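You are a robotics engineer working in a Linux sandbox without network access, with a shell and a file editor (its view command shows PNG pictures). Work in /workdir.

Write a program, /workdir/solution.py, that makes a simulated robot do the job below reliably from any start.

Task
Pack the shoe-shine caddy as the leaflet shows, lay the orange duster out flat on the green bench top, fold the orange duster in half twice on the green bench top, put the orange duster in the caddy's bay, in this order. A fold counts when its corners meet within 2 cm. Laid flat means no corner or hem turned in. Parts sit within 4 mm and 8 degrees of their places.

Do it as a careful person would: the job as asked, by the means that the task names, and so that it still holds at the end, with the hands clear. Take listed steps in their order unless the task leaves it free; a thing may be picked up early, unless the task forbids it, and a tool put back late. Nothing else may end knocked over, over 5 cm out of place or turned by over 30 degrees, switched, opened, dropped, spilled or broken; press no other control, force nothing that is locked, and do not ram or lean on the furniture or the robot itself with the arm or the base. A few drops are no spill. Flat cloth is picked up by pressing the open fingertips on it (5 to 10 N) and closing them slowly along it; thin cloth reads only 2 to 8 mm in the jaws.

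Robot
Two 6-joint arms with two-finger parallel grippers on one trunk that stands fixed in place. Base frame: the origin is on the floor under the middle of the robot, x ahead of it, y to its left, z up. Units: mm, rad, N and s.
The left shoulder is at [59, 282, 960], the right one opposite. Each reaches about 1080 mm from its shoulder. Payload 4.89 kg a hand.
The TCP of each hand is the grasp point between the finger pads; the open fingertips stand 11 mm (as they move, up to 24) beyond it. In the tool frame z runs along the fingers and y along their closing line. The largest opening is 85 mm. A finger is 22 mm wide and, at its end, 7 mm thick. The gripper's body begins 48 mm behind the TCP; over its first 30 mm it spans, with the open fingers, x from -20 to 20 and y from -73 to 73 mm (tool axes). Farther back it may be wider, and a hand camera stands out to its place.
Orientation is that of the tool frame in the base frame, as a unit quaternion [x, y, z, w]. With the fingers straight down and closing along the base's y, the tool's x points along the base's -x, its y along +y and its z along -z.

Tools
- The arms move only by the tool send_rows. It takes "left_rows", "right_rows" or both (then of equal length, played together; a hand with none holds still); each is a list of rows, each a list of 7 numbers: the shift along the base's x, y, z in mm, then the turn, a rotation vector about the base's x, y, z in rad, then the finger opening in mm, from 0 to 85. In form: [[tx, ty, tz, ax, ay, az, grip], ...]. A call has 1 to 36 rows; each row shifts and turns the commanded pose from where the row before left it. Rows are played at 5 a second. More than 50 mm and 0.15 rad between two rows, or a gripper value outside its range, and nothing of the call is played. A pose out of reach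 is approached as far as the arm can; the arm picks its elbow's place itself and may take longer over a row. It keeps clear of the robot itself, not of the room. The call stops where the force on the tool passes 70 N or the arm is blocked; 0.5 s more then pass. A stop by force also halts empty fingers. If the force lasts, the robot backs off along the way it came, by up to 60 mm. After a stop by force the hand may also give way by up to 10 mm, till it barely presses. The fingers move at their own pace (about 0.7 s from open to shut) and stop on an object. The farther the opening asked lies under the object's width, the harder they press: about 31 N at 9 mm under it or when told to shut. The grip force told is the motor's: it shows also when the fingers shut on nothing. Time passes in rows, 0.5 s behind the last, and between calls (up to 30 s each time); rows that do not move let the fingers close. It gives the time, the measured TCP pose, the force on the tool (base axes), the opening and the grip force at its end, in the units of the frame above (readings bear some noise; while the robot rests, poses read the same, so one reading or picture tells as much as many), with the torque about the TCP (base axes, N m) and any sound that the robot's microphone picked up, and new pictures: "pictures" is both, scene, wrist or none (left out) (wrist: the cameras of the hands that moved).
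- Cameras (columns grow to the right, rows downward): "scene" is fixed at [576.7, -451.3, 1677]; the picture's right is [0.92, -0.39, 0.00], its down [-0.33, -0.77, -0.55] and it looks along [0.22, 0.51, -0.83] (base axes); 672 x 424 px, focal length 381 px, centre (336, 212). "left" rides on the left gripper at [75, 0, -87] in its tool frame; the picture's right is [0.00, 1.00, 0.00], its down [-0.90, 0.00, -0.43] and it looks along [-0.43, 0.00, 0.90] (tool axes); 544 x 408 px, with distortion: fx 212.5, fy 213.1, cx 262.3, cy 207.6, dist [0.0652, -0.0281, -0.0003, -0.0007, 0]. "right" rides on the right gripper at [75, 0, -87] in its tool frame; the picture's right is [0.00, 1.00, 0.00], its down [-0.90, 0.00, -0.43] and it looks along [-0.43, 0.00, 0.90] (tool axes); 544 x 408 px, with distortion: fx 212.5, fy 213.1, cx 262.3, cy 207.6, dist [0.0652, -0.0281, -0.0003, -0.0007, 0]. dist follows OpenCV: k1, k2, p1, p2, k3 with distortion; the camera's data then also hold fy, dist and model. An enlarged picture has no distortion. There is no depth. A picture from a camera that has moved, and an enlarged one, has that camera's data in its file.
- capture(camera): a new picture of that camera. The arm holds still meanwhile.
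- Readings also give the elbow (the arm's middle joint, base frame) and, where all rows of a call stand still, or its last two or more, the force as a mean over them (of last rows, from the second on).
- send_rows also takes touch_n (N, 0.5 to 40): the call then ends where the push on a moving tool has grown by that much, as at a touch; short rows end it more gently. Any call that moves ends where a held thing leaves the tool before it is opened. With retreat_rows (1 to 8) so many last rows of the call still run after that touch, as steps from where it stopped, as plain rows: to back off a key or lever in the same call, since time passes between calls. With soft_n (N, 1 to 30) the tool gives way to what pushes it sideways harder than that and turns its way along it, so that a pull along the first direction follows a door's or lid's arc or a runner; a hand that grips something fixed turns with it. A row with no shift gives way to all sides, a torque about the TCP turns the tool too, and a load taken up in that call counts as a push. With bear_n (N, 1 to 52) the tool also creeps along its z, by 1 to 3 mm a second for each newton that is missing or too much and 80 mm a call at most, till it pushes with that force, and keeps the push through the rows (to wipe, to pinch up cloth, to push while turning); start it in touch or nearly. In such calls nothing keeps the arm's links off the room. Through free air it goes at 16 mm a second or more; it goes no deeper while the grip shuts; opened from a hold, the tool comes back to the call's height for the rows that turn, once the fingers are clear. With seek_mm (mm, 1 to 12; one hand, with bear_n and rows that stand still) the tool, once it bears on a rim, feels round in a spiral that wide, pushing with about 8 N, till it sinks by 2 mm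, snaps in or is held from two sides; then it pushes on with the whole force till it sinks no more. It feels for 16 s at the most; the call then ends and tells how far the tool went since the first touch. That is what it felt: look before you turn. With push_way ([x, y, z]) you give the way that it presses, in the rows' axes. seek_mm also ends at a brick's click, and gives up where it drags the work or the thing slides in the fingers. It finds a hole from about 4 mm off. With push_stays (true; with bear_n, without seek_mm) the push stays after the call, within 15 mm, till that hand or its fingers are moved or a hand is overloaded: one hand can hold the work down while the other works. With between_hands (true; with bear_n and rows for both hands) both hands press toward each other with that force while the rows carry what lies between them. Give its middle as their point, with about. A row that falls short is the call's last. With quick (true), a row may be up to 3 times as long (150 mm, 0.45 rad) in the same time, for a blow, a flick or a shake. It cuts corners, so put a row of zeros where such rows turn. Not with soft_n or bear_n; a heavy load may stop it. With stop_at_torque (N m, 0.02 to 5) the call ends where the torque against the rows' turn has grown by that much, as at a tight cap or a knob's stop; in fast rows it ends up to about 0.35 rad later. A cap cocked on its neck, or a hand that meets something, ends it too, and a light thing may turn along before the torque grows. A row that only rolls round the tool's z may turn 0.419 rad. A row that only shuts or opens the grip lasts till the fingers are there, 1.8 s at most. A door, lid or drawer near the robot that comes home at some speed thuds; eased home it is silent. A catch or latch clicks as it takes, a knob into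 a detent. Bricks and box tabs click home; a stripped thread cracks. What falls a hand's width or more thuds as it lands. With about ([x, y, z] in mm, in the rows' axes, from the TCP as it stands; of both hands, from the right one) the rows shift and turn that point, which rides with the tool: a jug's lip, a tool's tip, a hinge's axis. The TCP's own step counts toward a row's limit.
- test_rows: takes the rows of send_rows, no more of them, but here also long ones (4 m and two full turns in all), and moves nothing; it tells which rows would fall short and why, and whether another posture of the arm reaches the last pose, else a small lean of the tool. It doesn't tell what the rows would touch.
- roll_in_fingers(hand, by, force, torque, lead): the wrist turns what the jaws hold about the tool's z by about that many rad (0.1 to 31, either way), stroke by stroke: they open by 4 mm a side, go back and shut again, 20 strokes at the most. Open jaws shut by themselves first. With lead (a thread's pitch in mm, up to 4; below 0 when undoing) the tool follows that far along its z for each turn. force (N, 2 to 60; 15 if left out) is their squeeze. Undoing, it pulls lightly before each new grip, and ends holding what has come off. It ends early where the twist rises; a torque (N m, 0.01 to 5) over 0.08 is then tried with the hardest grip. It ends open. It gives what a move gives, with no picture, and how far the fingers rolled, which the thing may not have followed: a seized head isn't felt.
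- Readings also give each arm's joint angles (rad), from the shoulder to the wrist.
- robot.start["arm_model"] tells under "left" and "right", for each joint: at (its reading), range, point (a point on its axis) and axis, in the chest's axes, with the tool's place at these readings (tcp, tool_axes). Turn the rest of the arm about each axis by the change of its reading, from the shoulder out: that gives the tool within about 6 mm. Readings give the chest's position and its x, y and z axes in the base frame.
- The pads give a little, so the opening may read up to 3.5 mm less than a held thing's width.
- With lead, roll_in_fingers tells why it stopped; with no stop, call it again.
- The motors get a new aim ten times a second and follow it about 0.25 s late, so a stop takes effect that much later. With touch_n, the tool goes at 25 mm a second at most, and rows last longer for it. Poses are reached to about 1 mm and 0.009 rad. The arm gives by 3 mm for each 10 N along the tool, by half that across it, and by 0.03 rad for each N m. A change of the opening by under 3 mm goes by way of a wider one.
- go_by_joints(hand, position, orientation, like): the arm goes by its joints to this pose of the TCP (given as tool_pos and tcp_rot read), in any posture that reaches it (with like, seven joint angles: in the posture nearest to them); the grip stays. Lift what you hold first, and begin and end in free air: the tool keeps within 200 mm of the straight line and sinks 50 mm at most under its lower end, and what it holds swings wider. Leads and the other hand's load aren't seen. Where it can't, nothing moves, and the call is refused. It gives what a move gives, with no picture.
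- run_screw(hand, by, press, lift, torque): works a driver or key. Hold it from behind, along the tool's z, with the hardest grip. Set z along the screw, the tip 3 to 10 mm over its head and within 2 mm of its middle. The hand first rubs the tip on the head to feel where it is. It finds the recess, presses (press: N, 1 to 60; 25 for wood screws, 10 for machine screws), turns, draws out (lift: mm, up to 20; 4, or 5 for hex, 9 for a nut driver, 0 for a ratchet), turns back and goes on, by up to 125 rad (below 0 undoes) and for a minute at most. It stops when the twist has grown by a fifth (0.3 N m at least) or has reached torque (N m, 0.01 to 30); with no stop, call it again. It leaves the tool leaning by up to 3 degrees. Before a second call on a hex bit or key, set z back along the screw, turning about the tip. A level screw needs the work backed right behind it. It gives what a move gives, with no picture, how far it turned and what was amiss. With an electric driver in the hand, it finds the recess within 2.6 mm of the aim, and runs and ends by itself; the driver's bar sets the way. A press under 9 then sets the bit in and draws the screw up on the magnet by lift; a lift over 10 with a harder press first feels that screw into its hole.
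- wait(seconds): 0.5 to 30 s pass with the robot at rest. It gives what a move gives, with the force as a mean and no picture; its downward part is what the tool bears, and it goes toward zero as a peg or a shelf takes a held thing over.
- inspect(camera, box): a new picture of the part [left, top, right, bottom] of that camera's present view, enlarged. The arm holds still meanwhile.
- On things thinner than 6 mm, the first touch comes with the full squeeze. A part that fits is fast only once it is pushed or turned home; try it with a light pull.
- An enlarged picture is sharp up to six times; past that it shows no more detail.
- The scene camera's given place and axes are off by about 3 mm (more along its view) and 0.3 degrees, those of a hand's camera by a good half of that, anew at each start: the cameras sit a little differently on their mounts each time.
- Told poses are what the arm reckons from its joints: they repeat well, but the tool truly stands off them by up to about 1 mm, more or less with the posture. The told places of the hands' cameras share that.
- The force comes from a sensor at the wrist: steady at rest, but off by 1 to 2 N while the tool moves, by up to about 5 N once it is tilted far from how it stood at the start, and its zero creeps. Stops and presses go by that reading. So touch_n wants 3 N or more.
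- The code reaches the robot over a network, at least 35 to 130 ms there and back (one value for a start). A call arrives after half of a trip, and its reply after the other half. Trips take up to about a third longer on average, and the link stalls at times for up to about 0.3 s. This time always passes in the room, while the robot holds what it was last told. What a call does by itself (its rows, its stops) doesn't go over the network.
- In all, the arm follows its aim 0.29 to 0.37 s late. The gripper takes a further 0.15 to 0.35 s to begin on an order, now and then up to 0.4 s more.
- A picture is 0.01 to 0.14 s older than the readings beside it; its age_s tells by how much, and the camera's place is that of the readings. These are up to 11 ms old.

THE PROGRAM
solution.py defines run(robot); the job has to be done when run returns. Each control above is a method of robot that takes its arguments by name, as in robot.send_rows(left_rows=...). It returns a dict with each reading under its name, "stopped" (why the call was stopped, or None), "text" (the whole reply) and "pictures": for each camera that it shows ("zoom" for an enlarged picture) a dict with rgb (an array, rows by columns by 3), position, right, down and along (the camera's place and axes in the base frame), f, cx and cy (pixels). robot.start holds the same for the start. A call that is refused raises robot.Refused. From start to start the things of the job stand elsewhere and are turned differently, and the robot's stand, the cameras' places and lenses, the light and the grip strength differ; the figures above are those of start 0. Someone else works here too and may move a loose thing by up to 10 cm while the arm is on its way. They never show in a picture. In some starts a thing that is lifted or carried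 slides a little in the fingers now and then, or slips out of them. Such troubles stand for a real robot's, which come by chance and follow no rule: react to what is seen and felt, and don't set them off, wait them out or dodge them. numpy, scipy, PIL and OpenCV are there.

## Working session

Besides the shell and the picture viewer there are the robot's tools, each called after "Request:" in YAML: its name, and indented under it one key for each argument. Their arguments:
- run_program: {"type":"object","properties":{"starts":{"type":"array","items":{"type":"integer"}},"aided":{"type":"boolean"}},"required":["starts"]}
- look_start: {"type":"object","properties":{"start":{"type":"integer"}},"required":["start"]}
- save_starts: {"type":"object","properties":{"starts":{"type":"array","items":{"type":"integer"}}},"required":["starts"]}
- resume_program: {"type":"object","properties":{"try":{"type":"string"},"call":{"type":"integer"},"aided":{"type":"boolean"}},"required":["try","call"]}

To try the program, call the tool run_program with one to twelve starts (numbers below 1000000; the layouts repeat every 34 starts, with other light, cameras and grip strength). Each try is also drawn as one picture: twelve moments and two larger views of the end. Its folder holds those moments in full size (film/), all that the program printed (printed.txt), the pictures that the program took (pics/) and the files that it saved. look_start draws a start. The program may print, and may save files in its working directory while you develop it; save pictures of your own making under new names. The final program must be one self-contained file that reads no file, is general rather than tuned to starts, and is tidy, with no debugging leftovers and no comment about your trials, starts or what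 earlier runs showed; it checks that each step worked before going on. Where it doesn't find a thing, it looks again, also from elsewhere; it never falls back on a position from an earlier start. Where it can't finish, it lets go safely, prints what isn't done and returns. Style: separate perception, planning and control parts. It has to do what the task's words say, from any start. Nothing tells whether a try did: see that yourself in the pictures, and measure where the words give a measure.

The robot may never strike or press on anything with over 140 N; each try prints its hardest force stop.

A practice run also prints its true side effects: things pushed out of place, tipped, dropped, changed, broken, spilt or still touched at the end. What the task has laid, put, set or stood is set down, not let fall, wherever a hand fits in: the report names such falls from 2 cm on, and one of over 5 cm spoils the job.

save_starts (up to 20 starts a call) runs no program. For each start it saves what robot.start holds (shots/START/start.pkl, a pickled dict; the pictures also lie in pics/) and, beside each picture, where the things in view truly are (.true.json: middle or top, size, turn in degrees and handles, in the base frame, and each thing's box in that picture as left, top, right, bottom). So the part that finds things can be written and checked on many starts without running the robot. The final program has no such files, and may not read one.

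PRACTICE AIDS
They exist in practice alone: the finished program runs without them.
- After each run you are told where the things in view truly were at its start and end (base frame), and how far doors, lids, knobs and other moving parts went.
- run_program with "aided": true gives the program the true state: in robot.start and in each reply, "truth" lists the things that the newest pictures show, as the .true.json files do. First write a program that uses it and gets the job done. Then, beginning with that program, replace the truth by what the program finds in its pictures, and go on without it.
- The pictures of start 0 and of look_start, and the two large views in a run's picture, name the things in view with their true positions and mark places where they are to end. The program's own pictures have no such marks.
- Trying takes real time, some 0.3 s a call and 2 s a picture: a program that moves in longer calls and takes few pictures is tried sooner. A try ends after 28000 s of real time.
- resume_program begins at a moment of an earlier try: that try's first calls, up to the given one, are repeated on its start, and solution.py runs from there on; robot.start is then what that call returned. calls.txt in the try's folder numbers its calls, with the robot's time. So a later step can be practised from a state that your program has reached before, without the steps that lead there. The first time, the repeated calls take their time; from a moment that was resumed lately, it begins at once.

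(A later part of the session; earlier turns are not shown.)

Request:
run_program:
  starts: [340,348,354,355,356,358,359,341,342,344,345,357]
  aided: true

```text
start 340: the program ran to its end; ended at 1009 s after 457 calls; force stops 0; side effects: none; picture: runs/112_start340/film.png
truly, at the start (base frame, mm): black wax tin middle [823.0, -332.0, 753.0], turned -115.0 degrees; brown wax tin middle [1027.0, -99.0, 753.0], turned -137.0 degrees; cream wax tin middle [790.0, -181.0, 753.0], turned 71.0 degrees; black dauber middle [660.0, -64.0, 768.0], turned -72.0 degrees; brown dauber middle [950.0, -296.0, 768.0], turned 159.0 degrees; cream dauber middle [759.0, -250.0, 768.0], turned 91.0 degrees; blue cream pot middle [651.0, -170.0, 763.0], turned 173.0 degrees; red cream pot middle [992.0, -215.0, 763.0], turned -117.0 degrees; black buffing brush middle [867.0, -148.0, 758.0], turned -107.0 degrees; brown buffing brush middle [742.0, -83.0, 758.0], turned 31.0 degrees; orange duster middle [845.0, 373.0, 761.0], its own corners [[934.0, 401.0, 745.0], [909.0, 325.0, 742.0], [880.0, 336.0, 767.0], [758.0, 459.0, 742.0]], 26% lying open; green bench top top [980.0, 200.0, 740.0], turned -90.0 degrees; caddy's bay top [752.0, 90.0, 752.0], turned -90.0 degrees
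truly, at the end (base frame, mm): black wax tin middle [880.0, 163.0, 765.0], turned -70.0 degrees; brown wax tin middle [879.0, 90.0, 765.0], turned -137.0 degrees; cream wax tin middle [880.0, 17.0, 765.0], turned 70.0 degrees; black dauber middle [947.0, 131.0, 780.0], turned -42.0 degrees; brown dauber middle [946.0, 89.0, 780.0], turned 159.0 degrees; cream dauber middle [946.0, 50.0, 780.0], turned 91.0 degrees; blue cream pot middle [948.0, 177.0, 775.0], turned 173.0 degrees; red cream pot middle [948.0, 5.0, 775.0], turned -117.0 degrees; black buffing brush middle [1003.0, 146.0, 770.0], turned -90.0 degrees; brown buffing brush middle [1002.0, 36.0, 770.0], turned -89.0 degrees; orange duster middle [726.0, -280.0, 747.0], its own corners [[611.0, -185.0, 729.0], [769.0, -349.0, 746.0], [857.0, -406.0, 751.0], [764.0, -191.0, 741.0]], 62% lying open; green bench top top [980.0, 200.0, 740.0], turned -90.0 degrees; caddy's bay top [752.0, 90.0, 752.0], turned -90.0 degrees

start 348: the program ran to its end; ended at 813 s after 353 calls; force stops 0; side effects: none; picture: runs/112_start348/film.png
truly, at the start (base frame, mm): black wax tin middle [776.0, -398.0, 753.0], turned 130.0 degrees; brown wax tin middle [1068.0, -220.0, 753.0], turned 126.0 degrees; cream wax tin middle [631.0, -255.0, 753.0], turned -160.0 degrees; black dauber middle [618.0, -105.0, 768.0], turned -41.0 degrees; brown dauber middle [743.0, -280.0, 768.0], turned 25.0 degrees; cream dauber middle [958.0, -237.0, 768.0], turned 36.0 degrees; blue cream pot middle [773.0, -74.0, 763.0], turned -70.0 degrees; red cream pot middle [877.0, -139.0, 763.0], turned -129.0 degrees; black buffing brush middle [960.0, -100.0, 758.0], turned 104.0 degrees; brown buffing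 brush middle [811.0, -223.0, 758.0], turned -3.0 degrees; orange duster middle [687.0, 423.0, 758.0], its own corners [[787.0, 430.0, 748.0], [737.0, 367.0, 743.0], [607.0, 328.0, 741.0], [645.0, 536.0, 746.0]], 34% lying open; green bench top top [930.0, 200.0, 740.0], turned -90.0 degrees; caddy's bay top [702.0, 90.0, 752.0], turned -90.0 degrees; shoe-shine caddy middle [795.0, 90.0, 758.0], turned -90.0 degrees
truly, at the end (base frame, mm): black wax tin middle [829.0, 162.0, 765.0], turned 130.0 degrees; brown wax tin middle [829.0, 90.0, 765.0], turned 126.0 degrees; cream wax tin middle [828.0, 17.0, 765.0], turned -160.0 degrees; black dauber middle [895.0, 129.0, 780.0], turned -40.0 degrees; brown dauber middle [895.0, 89.0, 780.0], turned 25.0 degrees; cream dauber middle [896.0, 50.0, 780.0], turned 36.0 degrees; blue cream pot middle [897.0, 175.0, 775.0], turned -55.0 degrees; red cream pot middle [898.0, 4.0, 775.0], turned -129.0 degrees; black buffing brush middle [951.0, 143.0, 776.0], turned 91.0 degrees; brown buffing brush middle [951.0, 36.0, 770.0], turned -91.0 degrees; orange duster middle [689.0, 99.0, 756.0], its own corners [[622.0, 155.0, 763.0], [622.0, 165.0, 753.0], [625.0, 166.0, 754.0], [622.0, 159.0, 763.0]], 26% lying open; green bench top top [930.0, 200.0, 740.0], turned -90.0 degrees; caddy's bay top [701.0, 90.0, 752.0], turned -90.0 degrees; shoe-shine caddy middle [794.0, 90.0, 758.0], turned -90.0 degrees

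start 354: the program ran to its end; ended at 1052 s after 474 calls; force stops 0; side effects: none; picture: runs/112_start354/film.png
truly, at the start (base frame, mm): black wax tin middle [772.0, -451.0, 753.0], turned 7.0 degrees; brown wax tin middle [766.0, -220.0, 753.0], turned 71.0 degrees; cream wax tin middle [607.0, -198.0, 753.0], turned 31.0 degrees; black dauber middle [727.0, -289.0, 768.0], turned -101.0 degrees; brown dauber middle [872.0, -284.0, 768.0], turned -83.0 degrees; cream dauber middle [853.0, -212.0, 768.0], turned -161.0 degrees; blue cream pot middle [654.0, -440.0, 763.0], turned -34.0 degrees; red cream pot middle [627.0, -353.0, 763.0], turned -97.0 degrees; black buffing brush middle [611.0, -279.0, 758.0], turned -179.0 degrees; brown buffing brush middle [828.0, -356.0, 758.0], turned 14.0 degrees; orange duster middle [736.0, 262.0, 757.0], its own corners [[823.0, 265.0, 753.0], [790.0, 205.0, 742.0], [697.0, 153.0, 743.0], [683.0, 374.0, 747.0]], 36% lying open; green bench top top [880.0, 100.0, 740.0], turned -90.0 degrees; caddy's bay top [652.0, -10.0, 752.0], turned -90.0 degrees; shoe-shine caddy middle [745.0, -10.0, 758.0], turned -90.0 degrees
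truly, at the end (base frame, mm): black wax tin middle [778.0, 63.0, 765.0], turned 8.0 degrees; brown wax tin middle [780.0, -10.0, 765.0], turned 71.0 degrees; cream wax tin middle [779.0, -81.0, 765.0], turned 28.0 degrees; black dauber middle [847.0, 30.0, 780.0], turned -91.0 degrees; brown dauber middle [848.0, -9.0, 780.0], turned -82.0 degrees; cream dauber middle [847.0, -49.0, 780.0], turned -161.0 degrees; blue cream pot middle [848.0, 77.0, 775.0], turned -34.0 degrees; red cream pot middle [848.0, -95.0, 775.0], turned -97.0 degrees; black buffing brush middle [902.0, 46.0, 770.0], turned 90.0 degrees; brown buffing brush middle [903.0, -65.0, 770.0], turned 90.0 degrees; orange duster middle [645.0, -3.0, 761.0], its own corners [[584.0, 48.0, 765.0], [585.0, 47.0, 761.0], [585.0, 60.0, 762.0], [580.0, 60.0, 753.0]], 24% lying open; green bench top top [880.0, 100.0, 740.0], turned -90.0 degrees; caddy's bay top [652.0, -10.0, 752.0], turned -90.0 degrees; shoe-shine caddy middle [745.0, -10.0, 758.0], turned -90.0 degrees

start 355: the program ran to its end; ended at 1047 s after 472 calls; force stops 0; side effects: none; picture: runs/112_start355/film.png
truly, at the start (base frame, mm): black wax tin middle [737.0, -232.0, 753.0], turned -19.0 degrees; brown wax tin middle [638.0, -289.0, 753.0], turned 107.0 degrees; cream wax tin middle [814.0, -286.0, 753.0], turned -89.0 degrees; black dauber middle [644.0, -436.0, 768.0], turned 63.0 degrees; brown dauber middle [648.0, -372.0, 768.0], turned -61.0 degrees; cream dauber middle [984.0, -460.0, 768.0], turned 103.0 degrees; blue cream pot middle [908.0, -227.0, 763.0], turned 168.0 degrees; red cream pot middle [695.0, -553.0, 763.0], turned 102.0 degrees; black buffing brush middle [951.0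, -338.0, 758.0], turned -75.0 degrees; brown buffing brush middle [844.0, -462.0, 758.0], turned 89.0 degrees; orange duster middle [743.0, 287.0, 753.0], its own corners [[778.0, 412.0, 741.0], [821.0, 262.0, 742.0], [766.0, 180.0, 781.0], [632.0, 358.0, 743.0]], 42% lying open; green bench top top [930.0, 50.0, 740.0], turned -90.0 degrees; caddy's bay top [702.0, -60.0, 752.0], turned -90.0 degrees
truly, at the end (base frame, mm): black wax tin middle [828.0, 12.0, 765.0], turned -48.0 degrees; brown wax tin middle [829.0, -61.0, 765.0], turned 77.0 degrees; cream wax tin middle [829.0, -131.0, 765.0], turned -75.0 degrees; black dauber middle [896.0, -20.0, 780.0], turned 78.0 degrees; brown dauber middle [897.0, -60.0, 780.0], turned -61.0 degrees; cream dauber middle [897.0, -100.0, 780.0], turned 118.0 degrees; blue cream pot middle [898.0, 27.0, 775.0], turned 168.0 degrees; red cream pot middle [898.0, -146.0, 775.0], turned 103.0 degrees; black buffing brush middle [952.0, -5.0, 770.0], turned 90.0 degrees; brown buffing brush middle [953.0, -114.0, 770.0], turned 90.0 degrees; orange duster middle [767.0, 347.0, 744.0], its own corners [[916.0, 456.0, 750.0], [753.0, 433.0, 741.0], [617.0, 261.0, 741.0], [832.0, 214.0, 741.0]], 77% lying open; green bench top top [930.0, 50.0, 740.0], turned -90.0 degrees; caddy's bay top [702.0, -60.0, 752.0], turned -90.0 degrees

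start 356: the program ran to its end; ended at 848 s after 397 calls; force stops 0; side effects: none; picture: runs/112_start356/film.png
truly, at the start (base frame, mm): black wax tin middle [558.0, -310.0, 753.0], turned -147.0 degrees; brown wax tin middle [468.0, -278.0, 753.0], turned -145.0 degrees; cream wax tin middle [649.0, -283.0, 753.0], turned -93.0 degrees; black dauber middle [627.0, -374.0, 768.0], turned 23.0 degrees; brown dauber middle [612.0, -217.0, 768.0], turned 55.0 degrees; cream dauber middle [477.0, -494.0, 768.0], turned -131.0 degrees; blue cream pot middle [670.0, -432.0, 763.0], turned -80.0 degrees; red cream pot middle [486.0, -404.0, 763.0], turned -3.0 degrees; black buffing brush middle [795.0, -262.0, 758.0], turned 119.0 degrees; brown buffing brush middle [784.0, -387.0, 758.0], turned 134.0 degrees; orange duster middle [644.0, 205.0, 761.0], its own corners [[726.0, 200.0, 760.0], [686.0, 145.0, 742.0], [649.0, 155.0, 748.0], [606.0, 304.0, 741.0]], 26% lying open; green bench top top [780.0, 50.0, 740.0], turned -90.0 degrees; caddy's bay top [552.0, -60.0, 752.0], turned -90.0 degrees; shoe-shine caddy middle [645.0, -60.0, 758.0], turned -90.0 degrees; leaflet middle [966.0, -138.0, 873.0], turned -87.0 degrees
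truly, at the end (base frame, mm): black wax tin middle [678.0, 11.0, 765.0], turned -146.0 degrees; brown wax tin middle [680.0, -59.0, 765.0], turned -146.0 degrees; cream wax tin middle [680.0, -131.0, 765.0], turned -123.0 degrees; black dauber middle [747.0, -20.0, 780.0], turned 23.0 degrees; brown dauber middle [747.0, -60.0, 780.0], turned 55.0 degrees; cream dauber middle [748.0, -99.0, 780.0], turned -131.0 degrees; blue cream pot middle [748.0, 26.0, 775.0], turned -83.0 degrees; red cream pot middle [748.0, -146.0, 775.0], turned -3.0 degrees; black buffing brush middle [802.0, -4.0, 770.0], turned 90.0 degrees; brown buffing brush middle [802.0, -114.0, 770.0], turned 90.0 degrees; orange duster middle [548.0, -52.0, 757.0], its own corners [[483.0, 15.0, 753.0], [482.0, 5.0, 758.0], [484.0, 13.0, 756.0], [480.0, 12.0, 755.0]], 26% lying open; green bench top top [780.0, 50.0, 740.0], turned -90.0 degrees; caddy's bay top [552.0, -60.0, 752.0], turned -90.0 degrees; shoe-shine caddy middle [645.0, -60.0, 758.0], turned -90.0 degrees

start 358: the program ran to its end; ended at 1060 s after 483 calls; force stops 0; side effects: none; picture: runs/112_start358/film.png
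truly, at the start (base frame, mm): black wax tin middle [861.0, -219.0, 753.0], turned -129.0 degrees; brown wax tin middle [723.0, -287.0, 753.0], turned -122.0 degrees; cream wax tin middle [983.0, -287.0, 753.0], turned -176.0 degrees; black dauber middle [832.0, -295.0, 768.0], turned 172.0 degrees; brown dauber middle [607.0, -350.0, 768.0], turned -118.0 degrees; cream dauber middle [759.0, -415.0, 768.0], turned -178.0 degrees; blue cream pot middle [629.0, -213.0, 763.0], turned 7.0 degrees; red cream pot middle [985.0, -191.0, 763.0], turned -36.0 degrees; black buffing brush middle [972.0, -379.0, 758.0], turned 155.0 degrees; brown buffing brush middle [638.0, -440.0, 758.0], turned -51.0 degrees; orange duster middle [758.0, 338.0, 756.0], its own corners [[851.0, 367.0, 743.0], [819.0, 302.0, 741.0], [761.0, 226.0, 749.0], [657.0, 422.0, 745.0]], 35% lying open; green bench top top [930.0, 100.0, 740.0], turned -90.0 degrees; caddy's bay top [702.0, -10.0, 752.0], turned -90.0 degrees; shoe-shine caddy middle [795.0, -10.0, 758.0], turned -90.0 degrees
truly, at the end (base frame, mm): black wax tin middle [830.0, 62.0, 765.0], turned -114.0 degrees; brown wax tin middle [829.0, -10.0, 765.0], turned -123.0 degrees; black dauber middle [897.0, 30.0, 780.0], turned 172.0 degrees; brown dauber middle [897.0, -10.0, 780.0], turned -118.0 degrees; cream dauber middle [896.0, -49.0, 780.0], turned -178.0 degrees; blue cream pot middle [898.0, 76.0, 775.0], turned 6.0 degrees; black buffing brush middle [952.0, 45.0, 770.0], turned -90.0 degrees; brown buffing brush middle [952.0, -65.0, 770.0], turned -90.0 degrees; orange duster middle [791.0, 356.0, 742.0], its own corners [[964.0, 413.0, 741.0], [842.0, 174.0, 747.0], [612.0, 307.0, 751.0], [747.0, 534.0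, 758.0]], 99% lying open; green bench top top [930.0, 100.0, 740.0], turned -90.0 degrees; caddy's bay top [702.0, -10.0, 752.0], turned -90.0 degrees

start 359: the program ran to its end; ended at 957 s after 453 calls; force stops 0; side effects: none; picture: runs/112_start359/film.png
truly, at the start (base frame, mm): black wax tin middle [596.0, -382.0, 753.0], turned -39.0 degrees; brown wax tin middle [622.0, -264.0, 753.0], turned -119.0 degrees; cream wax tin middle [753.0, -479.0, 753.0], turned 9.0 degrees; black dauber middle [523.0, -437.0, 768.0], turned 134.0 degrees; brown dauber middle [816.0, -298.0, 768.0], turned -163.0 degrees; cream dauber middle [939.0, -245.0, 768.0], turned -83.0 degrees; blue cream pot middle [756.0, -205.0, 763.0], turned -60.0 degrees; red cream pot middle [524.0, -300.0, 763.0], turned 123.0 degrees; black buffing brush middle [856.0, -191.0, 758.0], turned -51.0 degrees; brown buffing brush middle [728.0, -289.0, 758.0], turned -35.0 degrees; orange duster middle [702.0, 319.0, 757.0], its own corners [[794.0, 359.0, 770.0], [771.0, 286.0, 742.0], [717.0, 281.0, 750.0], [596.0, 398.0, 746.0]], 31% lying open; green bench top top [830.0, 100.0, 740.0], turned -90.0 degrees; caddy's bay top [602.0, -10.0, 752.0], turned -90.0 degrees; shoe-shine caddy middle [695.0, -10.0, 758.0], turned -90.0 degrees
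truly, at the end (base frame, mm): black wax tin middle [727.0, 63.0, 765.0], turned -38.0 degrees; brown wax tin middle [728.0, -9.0, 765.0], turned -118.0 degrees; cream wax tin middle [728.0, -81.0, 765.0], turned -21.0 degrees; black dauber middle [795.0, 32.0, 780.0], turned 134.0 degrees; brown dauber middle [795.0, -8.0, 780.0], turned -162.0 degrees; cream dauber middle [796.0, -49.0, 780.0], turned -84.0 degrees; blue cream pot middle [797.0, 78.0, 775.0], turned -60.0 degrees; red cream pot middle [797.0, -94.0, 775.0], turned 123.0 degrees; black buffing brush middle [851.0, 46.0, 770.0], turned -90.0 degrees; brown buffing brush middle [851.0, -64.0, 770.0], turned -90.0 degrees; orange duster middle [646.0, 401.0, 745.0], its own corners [[606.0, 244.0, 742.0], [657.0, 270.0, 741.0], [749.0, 521.0, 741.0], [747.0, 475.0, 741.0]], 51% lying open; green bench top top [830.0, 100.0, 740.0], turned -90.0 degrees; caddy's bay top [601.0, -9.0, 752.0], turned -90.0 degrees

start 341: the program ran to its end; ended at 929 s after 382 calls; force stops 0; side effects: none; picture: runs/112_start341/film.png
truly, at the start (base frame, mm): black wax tin middle [676.0, -276.0, 753.0], turned 169.0 degrees; brown wax tin middle [339.0, -584.0, 753.0], turned 58.0 degrees; cream wax tin middle [659.0, -384.0, 753.0], turned 124.0 degrees; black dauber middle [540.0, -263.0, 768.0], turned -1.0 degrees; brown dauber middle [447.0, -262.0, 768.0], turned -107.0 degrees; cream dauber middle [614.0, -275.0, 768.0], turned 22.0 degrees; blue cream pot middle [555.0, -454.0, 763.0], turned -143.0 degrees; red cream pot middle [333.0, -419.0, 763.0], turned -132.0 degrees; black buffing brush middle [359.0, -298.0, 758.0], turned 46.0 degrees; brown buffing brush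 middle [423.0, -402.0, 758.0], turned 7.0 degrees; orange duster middle [448.0, 146.0, 758.0], its own corners [[555.0, 169.0, 784.0], [494.0, 78.0, 742.0], [459.0, 97.0, 761.0], [400.0, 258.0, 747.0]], 30% lying open; green bench top top [630.0, 0.0, 740.0], turned -90.0 degrees; caddy's bay top [402.0, -110.0, 752.0], turned -90.0 degrees; shoe-shine caddy middle [495.0, -110.0, 758.0], turned -90.0 degrees; leaflet middle [841.0, -81.0, 873.0], turned -87.0 degrees
truly, at the end (base frame, mm): black wax tin middle [676.0, -276.0, 753.0], turned 169.0 degrees; brown wax tin middle [339.0, -584.0, 753.0], turned 58.0 degrees; cream wax tin middle [659.0, -384.0, 753.0], turned 124.0 degrees; black dauber middle [540.0, -263.0, 768.0], turned -1.0 degrees; brown dauber middle [447.0, -262.0, 768.0], turned -107.0 degrees; cream dauber middle [614.0, -275.0, 768.0], turned 22.0 degrees; blue cream pot middle [555.0, -454.0, 763.0], turned -143.0 degrees; red cream pot middle [333.0, -419.0, 763.0], turned -132.0 degrees; black buffing brush middle [359.0, -298.0, 758.0], turned 46.0 degrees; brown buffing brush middle [423.0, -402.0, 758.0], turned 7.0 degrees; orange duster middle [439.0, 269.0, 747.0], its own corners [[531.0, 178.0, 744.0], [442.0, 283.0, 753.0], [433.0, 426.0, 749.0], [396.0, 191.0, 742.0]], 38% lying open; green bench top top [630.0, 0.0, 740.0], turned -90.0 degrees; caddy's bay top [402.0, -110.0, 752.0], turned -90.0 degrees

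start 342: the program ran to its end; ended at 935 s after 365 calls; force stops 0; side effects: none; picture: runs/112_start342/film.png
truly, at the start (base frame, mm): black wax tin middle [794.0, -361.0, 753.0], turned -137.0 degrees; brown wax tin middle [656.0, -253.0, 753.0], turned -10.0 degrees; cream wax tin middle [1048.0, -280.0, 753.0], turned -107.0 degrees; black dauber middle [892.0, -260.0, 768.0], turned 122.0 degrees; brown dauber middle [695.0, -321.0, 768.0], turned 143.0 degrees; cream dauber middle [676.0, -435.0, 768.0], turned 160.0 degrees; blue cream pot middle [750.0, -490.0, 763.0], turned -116.0 degrees; red cream pot middle [625.0, -330.0, 763.0], turned 87.0 degrees; black buffing brush middle [774.0, -265.0, 758.0], turned 3.0 degrees; brown buffing brush middle [920.0, -413.0, 758.0], turned 37.0 degrees; orange duster middle [789.0, 240.0, 755.0], its own corners [[868.0, 307.0, 745.0], [864.0, 228.0, 741.0], [800.0, 119.0, 774.0], [672.0, 299.0, 745.0]], 37% lying open; green bench top top [930.0, 100.0, 740.0], turned -90.0 degrees; caddy's bay top [702.0, -10.0, 752.0], turned -90.0 degrees
truly, at the end (base frame, mm): black wax tin middle [794.0, -361.0, 753.0], turned -137.0 degrees; brown wax tin middle [656.0, -253.0, 753.0], turned -10.0 degrees; cream wax tin middle [1048.0, -280.0, 753.0], turned -107.0 degrees; black dauber middle [892.0, -260.0, 768.0], turned 122.0 degrees; brown dauber middle [695.0, -321.0, 768.0], turned 143.0 degrees; cream dauber middle [676.0, -435.0, 768.0], turned 160.0 degrees; blue cream pot middle [750.0, -490.0, 763.0], turned -116.0 degrees; red cream pot middle [625.0, -330.0, 763.0], turned 87.0 degrees; black buffing brush middle [774.0, -265.0, 758.0], turned 3.0 degrees; brown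 buffing brush middle [920.0, -413.0, 758.0], turned 37.0 degrees; orange duster middle [746.0, 389.0, 742.0], its own corners [[611.0, 307.0, 745.0], [803.0, 227.0, 756.0], [921.0, 462.0, 741.0], [722.0, 548.0, 744.0]], 88% lying open; green bench top top [930.0, 100.0, 740.0], turned -90.0 degrees; caddy's bay top [702.0, -10.0, 752.0], turned -90.0 degrees

start 344: the program ran to its end; ended at 879 s after 345 calls; force stops 0; side effects: none; picture: runs/112_start344/film.png
truly, at the start (base frame, mm): black wax tin middle [537.0, -234.0, 753.0], turned -75.0 degrees; brown wax tin middle [432.0, -182.0, 753.0], turned -95.0 degrees; cream wax tin middle [706.0, -188.0, 753.0], turned -79.0 degrees; black dauber middle [473.0, -275.0, 768.0], turned 114.0 degrees; brown dauber middle [429.0, -257.0, 768.0], turned 0.0 degrees; cream dauber middle [871.0, -229.0, 768.0], turned 145.0 degrees; blue cream pot middle [538.0, -308.0, 763.0], turned 34.0 degrees; red cream pot middle [456.0, -363.0, 763.0], turned -6.0 degrees; black buffing brush middle [798.0, -309.0, 758.0], turned -176.0 degrees; brown buffing brush middle [573.0, -426.0, 758.0], turned 36.0 degrees; orange duster middle [626.0, 339.0, 758.0], its own corners [[653.0, 451.0, 741.0], [696.0, 310.0, 748.0], [659.0, 290.0, 766.0], [533.0, 413.0, 746.0]], 30% lying open; green bench top top [730.0, 100.0, 740.0], turned -90.0 degrees; caddy's bay top [502.0, -10.0, 752.0], turned -90.0 degrees; leaflet middle [926.0, 59.0, 873.0], turned -85.0 degrees; shoe-shine caddy middle [595.0, -10.0, 758.0], turned -90.0 degrees
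truly, at the end (base frame, mm): black wax tin middle [537.0, -234.0, 753.0], turned -75.0 degrees; brown wax tin middle [432.0, -182.0, 753.0], turned -95.0 degrees; cream wax tin middle [706.0, -188.0, 753.0], turned -79.0 degrees; black dauber middle [473.0, -275.0, 768.0], turned 114.0 degrees; brown dauber middle [429.0, -257.0, 768.0], turned 0.0 degrees; cream dauber middle [871.0, -229.0, 768.0], turned 145.0 degrees; blue cream pot middle [538.0, -308.0, 763.0], turned 34.0 degrees; red cream pot middle [456.0, -363.0, 763.0], turned -6.0 degrees; black buffing brush middle [798.0, -309.0, 758.0], turned -176.0 degrees; brown buffing brush middle [573.0, -426.0, 758.0], turned 36.0 degrees; orange duster middle [539.0, 378.0, 743.0], its own corners [[456.0, 259.0, 759.0], [518.0, 508.0, 743.0], [505.0, 526.0, 748.0], [446.0, 259.0, 749.0]], 51% lying open; green bench top top [730.0, 100.0, 740.0], turned -90.0 degrees; caddy's bay top [502.0, -10.0, 752.0], turned -90.0 degrees

start 345: the program ran to its end; ended at 869 s after 371 calls; force stops 0; side effects: none; picture: runs/112_start345/film.png
truly, at the start (base frame, mm): black wax tin middle [740.0, -289.0, 753.0], turned 111.0 degrees; brown wax tin middle [632.0, -232.0, 753.0], turned 25.0 degrees; cream wax tin middle [611.0, -493.0, 753.0], turned 99.0 degrees; black dauber middle [674.0, -337.0, 768.0], turned 60.0 degrees; brown dauber middle [763.0, -493.0, 768.0], turned -91.0 degrees; cream dauber middle [735.0, -379.0, 768.0], turned -154.0 degrees; blue cream pot middle [852.0, -232.0, 763.0], turned 149.0 degrees; red cream pot middle [542.0, -401.0, 763.0], turned -84.0 degrees; black buffing brush middle [617.0, -370.0, 758.0], turned -85.0 degrees; brown buffing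 brush middle [945.0, -428.0, 758.0], turned 100.0 degrees; orange duster middle [729.0, 315.0, 752.0], its own corners [[827.0, 404.0, 741.0], [786.0, 267.0, 741.0], [663.0, 199.0, 750.0], [670.0, 431.0, 745.0]], 44% lying open; green bench top top [880.0, 50.0, 740.0], turned -90.0 degrees; caddy's bay top [652.0, -60.0, 752.0], turned -90.0 degrees; shoe-shine caddy middle [745.0, -60.0, 758.0], turned -90.0 degrees
truly, at the end (base frame, mm): black wax tin middle [740.0, -289.0, 753.0], turned 111.0 degrees; brown wax tin middle [632.0, -232.0, 753.0], turned 25.0 degrees; cream wax tin middle [611.0, -493.0, 753.0], turned 99.0 degrees; black dauber middle [674.0, -337.0, 768.0], turned 60.0 degrees; brown dauber middle [763.0, -493.0, 768.0], turned -91.0 degrees; cream dauber middle [735.0, -379.0, 768.0], turned -154.0 degrees; blue cream pot middle [852.0, -232.0, 763.0], turned 149.0 degrees; red cream pot middle [542.0, -401.0, 763.0], turned -84.0 degrees; black buffing brush middle [617.0, -370.0, 758.0], turned -85.0 degrees; brown buffing brush middle [945.0, -428.0, 758.0], turned 100.0 degrees; orange duster middle [738.0, 385.0, 746.0], its own corners [[739.0, 470.0, 752.0], [725.0, 481.0, 746.0], [722.0, 483.0, 744.0], [650.0, 402.0, 743.0]], 32% lying open; green bench top top [880.0, 50.0, 740.0], turned -90.0 degrees; caddy's bay top [652.0, -60.0, 752.0], turned -90.0 degrees

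start 357: the program ran to its end; ended at 785 s after 323 calls; force stops 0; side effects: none; picture: runs/112_start357/film.png
truly, at the start (base frame, mm): black wax tin middle [788.0, -189.0, 753.0], turned -91.0 degrees; brown wax tin middle [492.0, -172.0, 753.0], turned -100.0 degrees; cream wax tin middle [705.0, -433.0, 753.0], turned -45.0 degrees; black dauber middle [604.0, -352.0, 768.0], turned 59.0 degrees; brown dauber middle [745.0, -245.0, 768.0], turned -77.0 degrees; cream dauber middle [588.0, -115.0, 768.0], turned 63.0 degrees; blue cream pot middle [563.0, -262.0, 763.0], turned -155.0 degrees; red cream pot middle [525.0, -343.0, 763.0], turned 104.0 degrees; black buffing brush middle [691.0, -193.0, 758.0], turned 89.0 degrees; brown buffing brush middle [814.0, -319.0, 758.0], turned 42.0 degrees; orange duster middle [651.0, 388.0, 758.0], its own corners [[688.0, 499.0, 741.0], [722.0, 341.0, 742.0], [685.0, 342.0, 741.0], [564.0, 459.0, 741.0]], 27% lying open; green bench top top [780.0, 150.0, 740.0], turned -90.0 degrees; caddy's bay top [552.0, 40.0, 752.0], turned -90.0 degrees; shoe-shine caddy middle [645.0, 40.0, 758.0], turned -90.0 degrees
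truly, at the end (base frame, mm): black wax tin middle [788.0, -189.0, 753.0], turned -91.0 degrees; brown wax tin middle [492.0, -172.0, 753.0], turned -100.0 degrees; cream wax tin middle [705.0, -433.0, 753.0], turned -45.0 degrees; black dauber middle [604.0, -352.0, 768.0], turned 59.0 degrees; brown dauber middle [745.0, -245.0, 768.0], turned -77.0 degrees; cream dauber middle [588.0, -115.0, 768.0], turned 63.0 degrees; blue cream pot middle [563.0, -262.0, 763.0], turned -155.0 degrees; red cream pot middle [525.0, -343.0, 763.0], turned 104.0 degrees; black buffing brush middle [691.0, -193.0, 758.0], turned 89.0 degrees; brown buffing brush middle [814.0, -319.0, 758.0], turned 42.0 degrees; orange duster middle [569.0, 444.0, 755.0], its own corners [[599.0, 495.0, 741.0], [616.0, 527.0, 743.0], [614.0, 422.0, 759.0], [590.0, 515.0, 747.0]], 25% lying open; green bench top top [780.0, 150.0, 740.0], turned -90.0 degrees; caddy's bay top [552.0, 40.0, 752.0], turned -90.0 degrees
```

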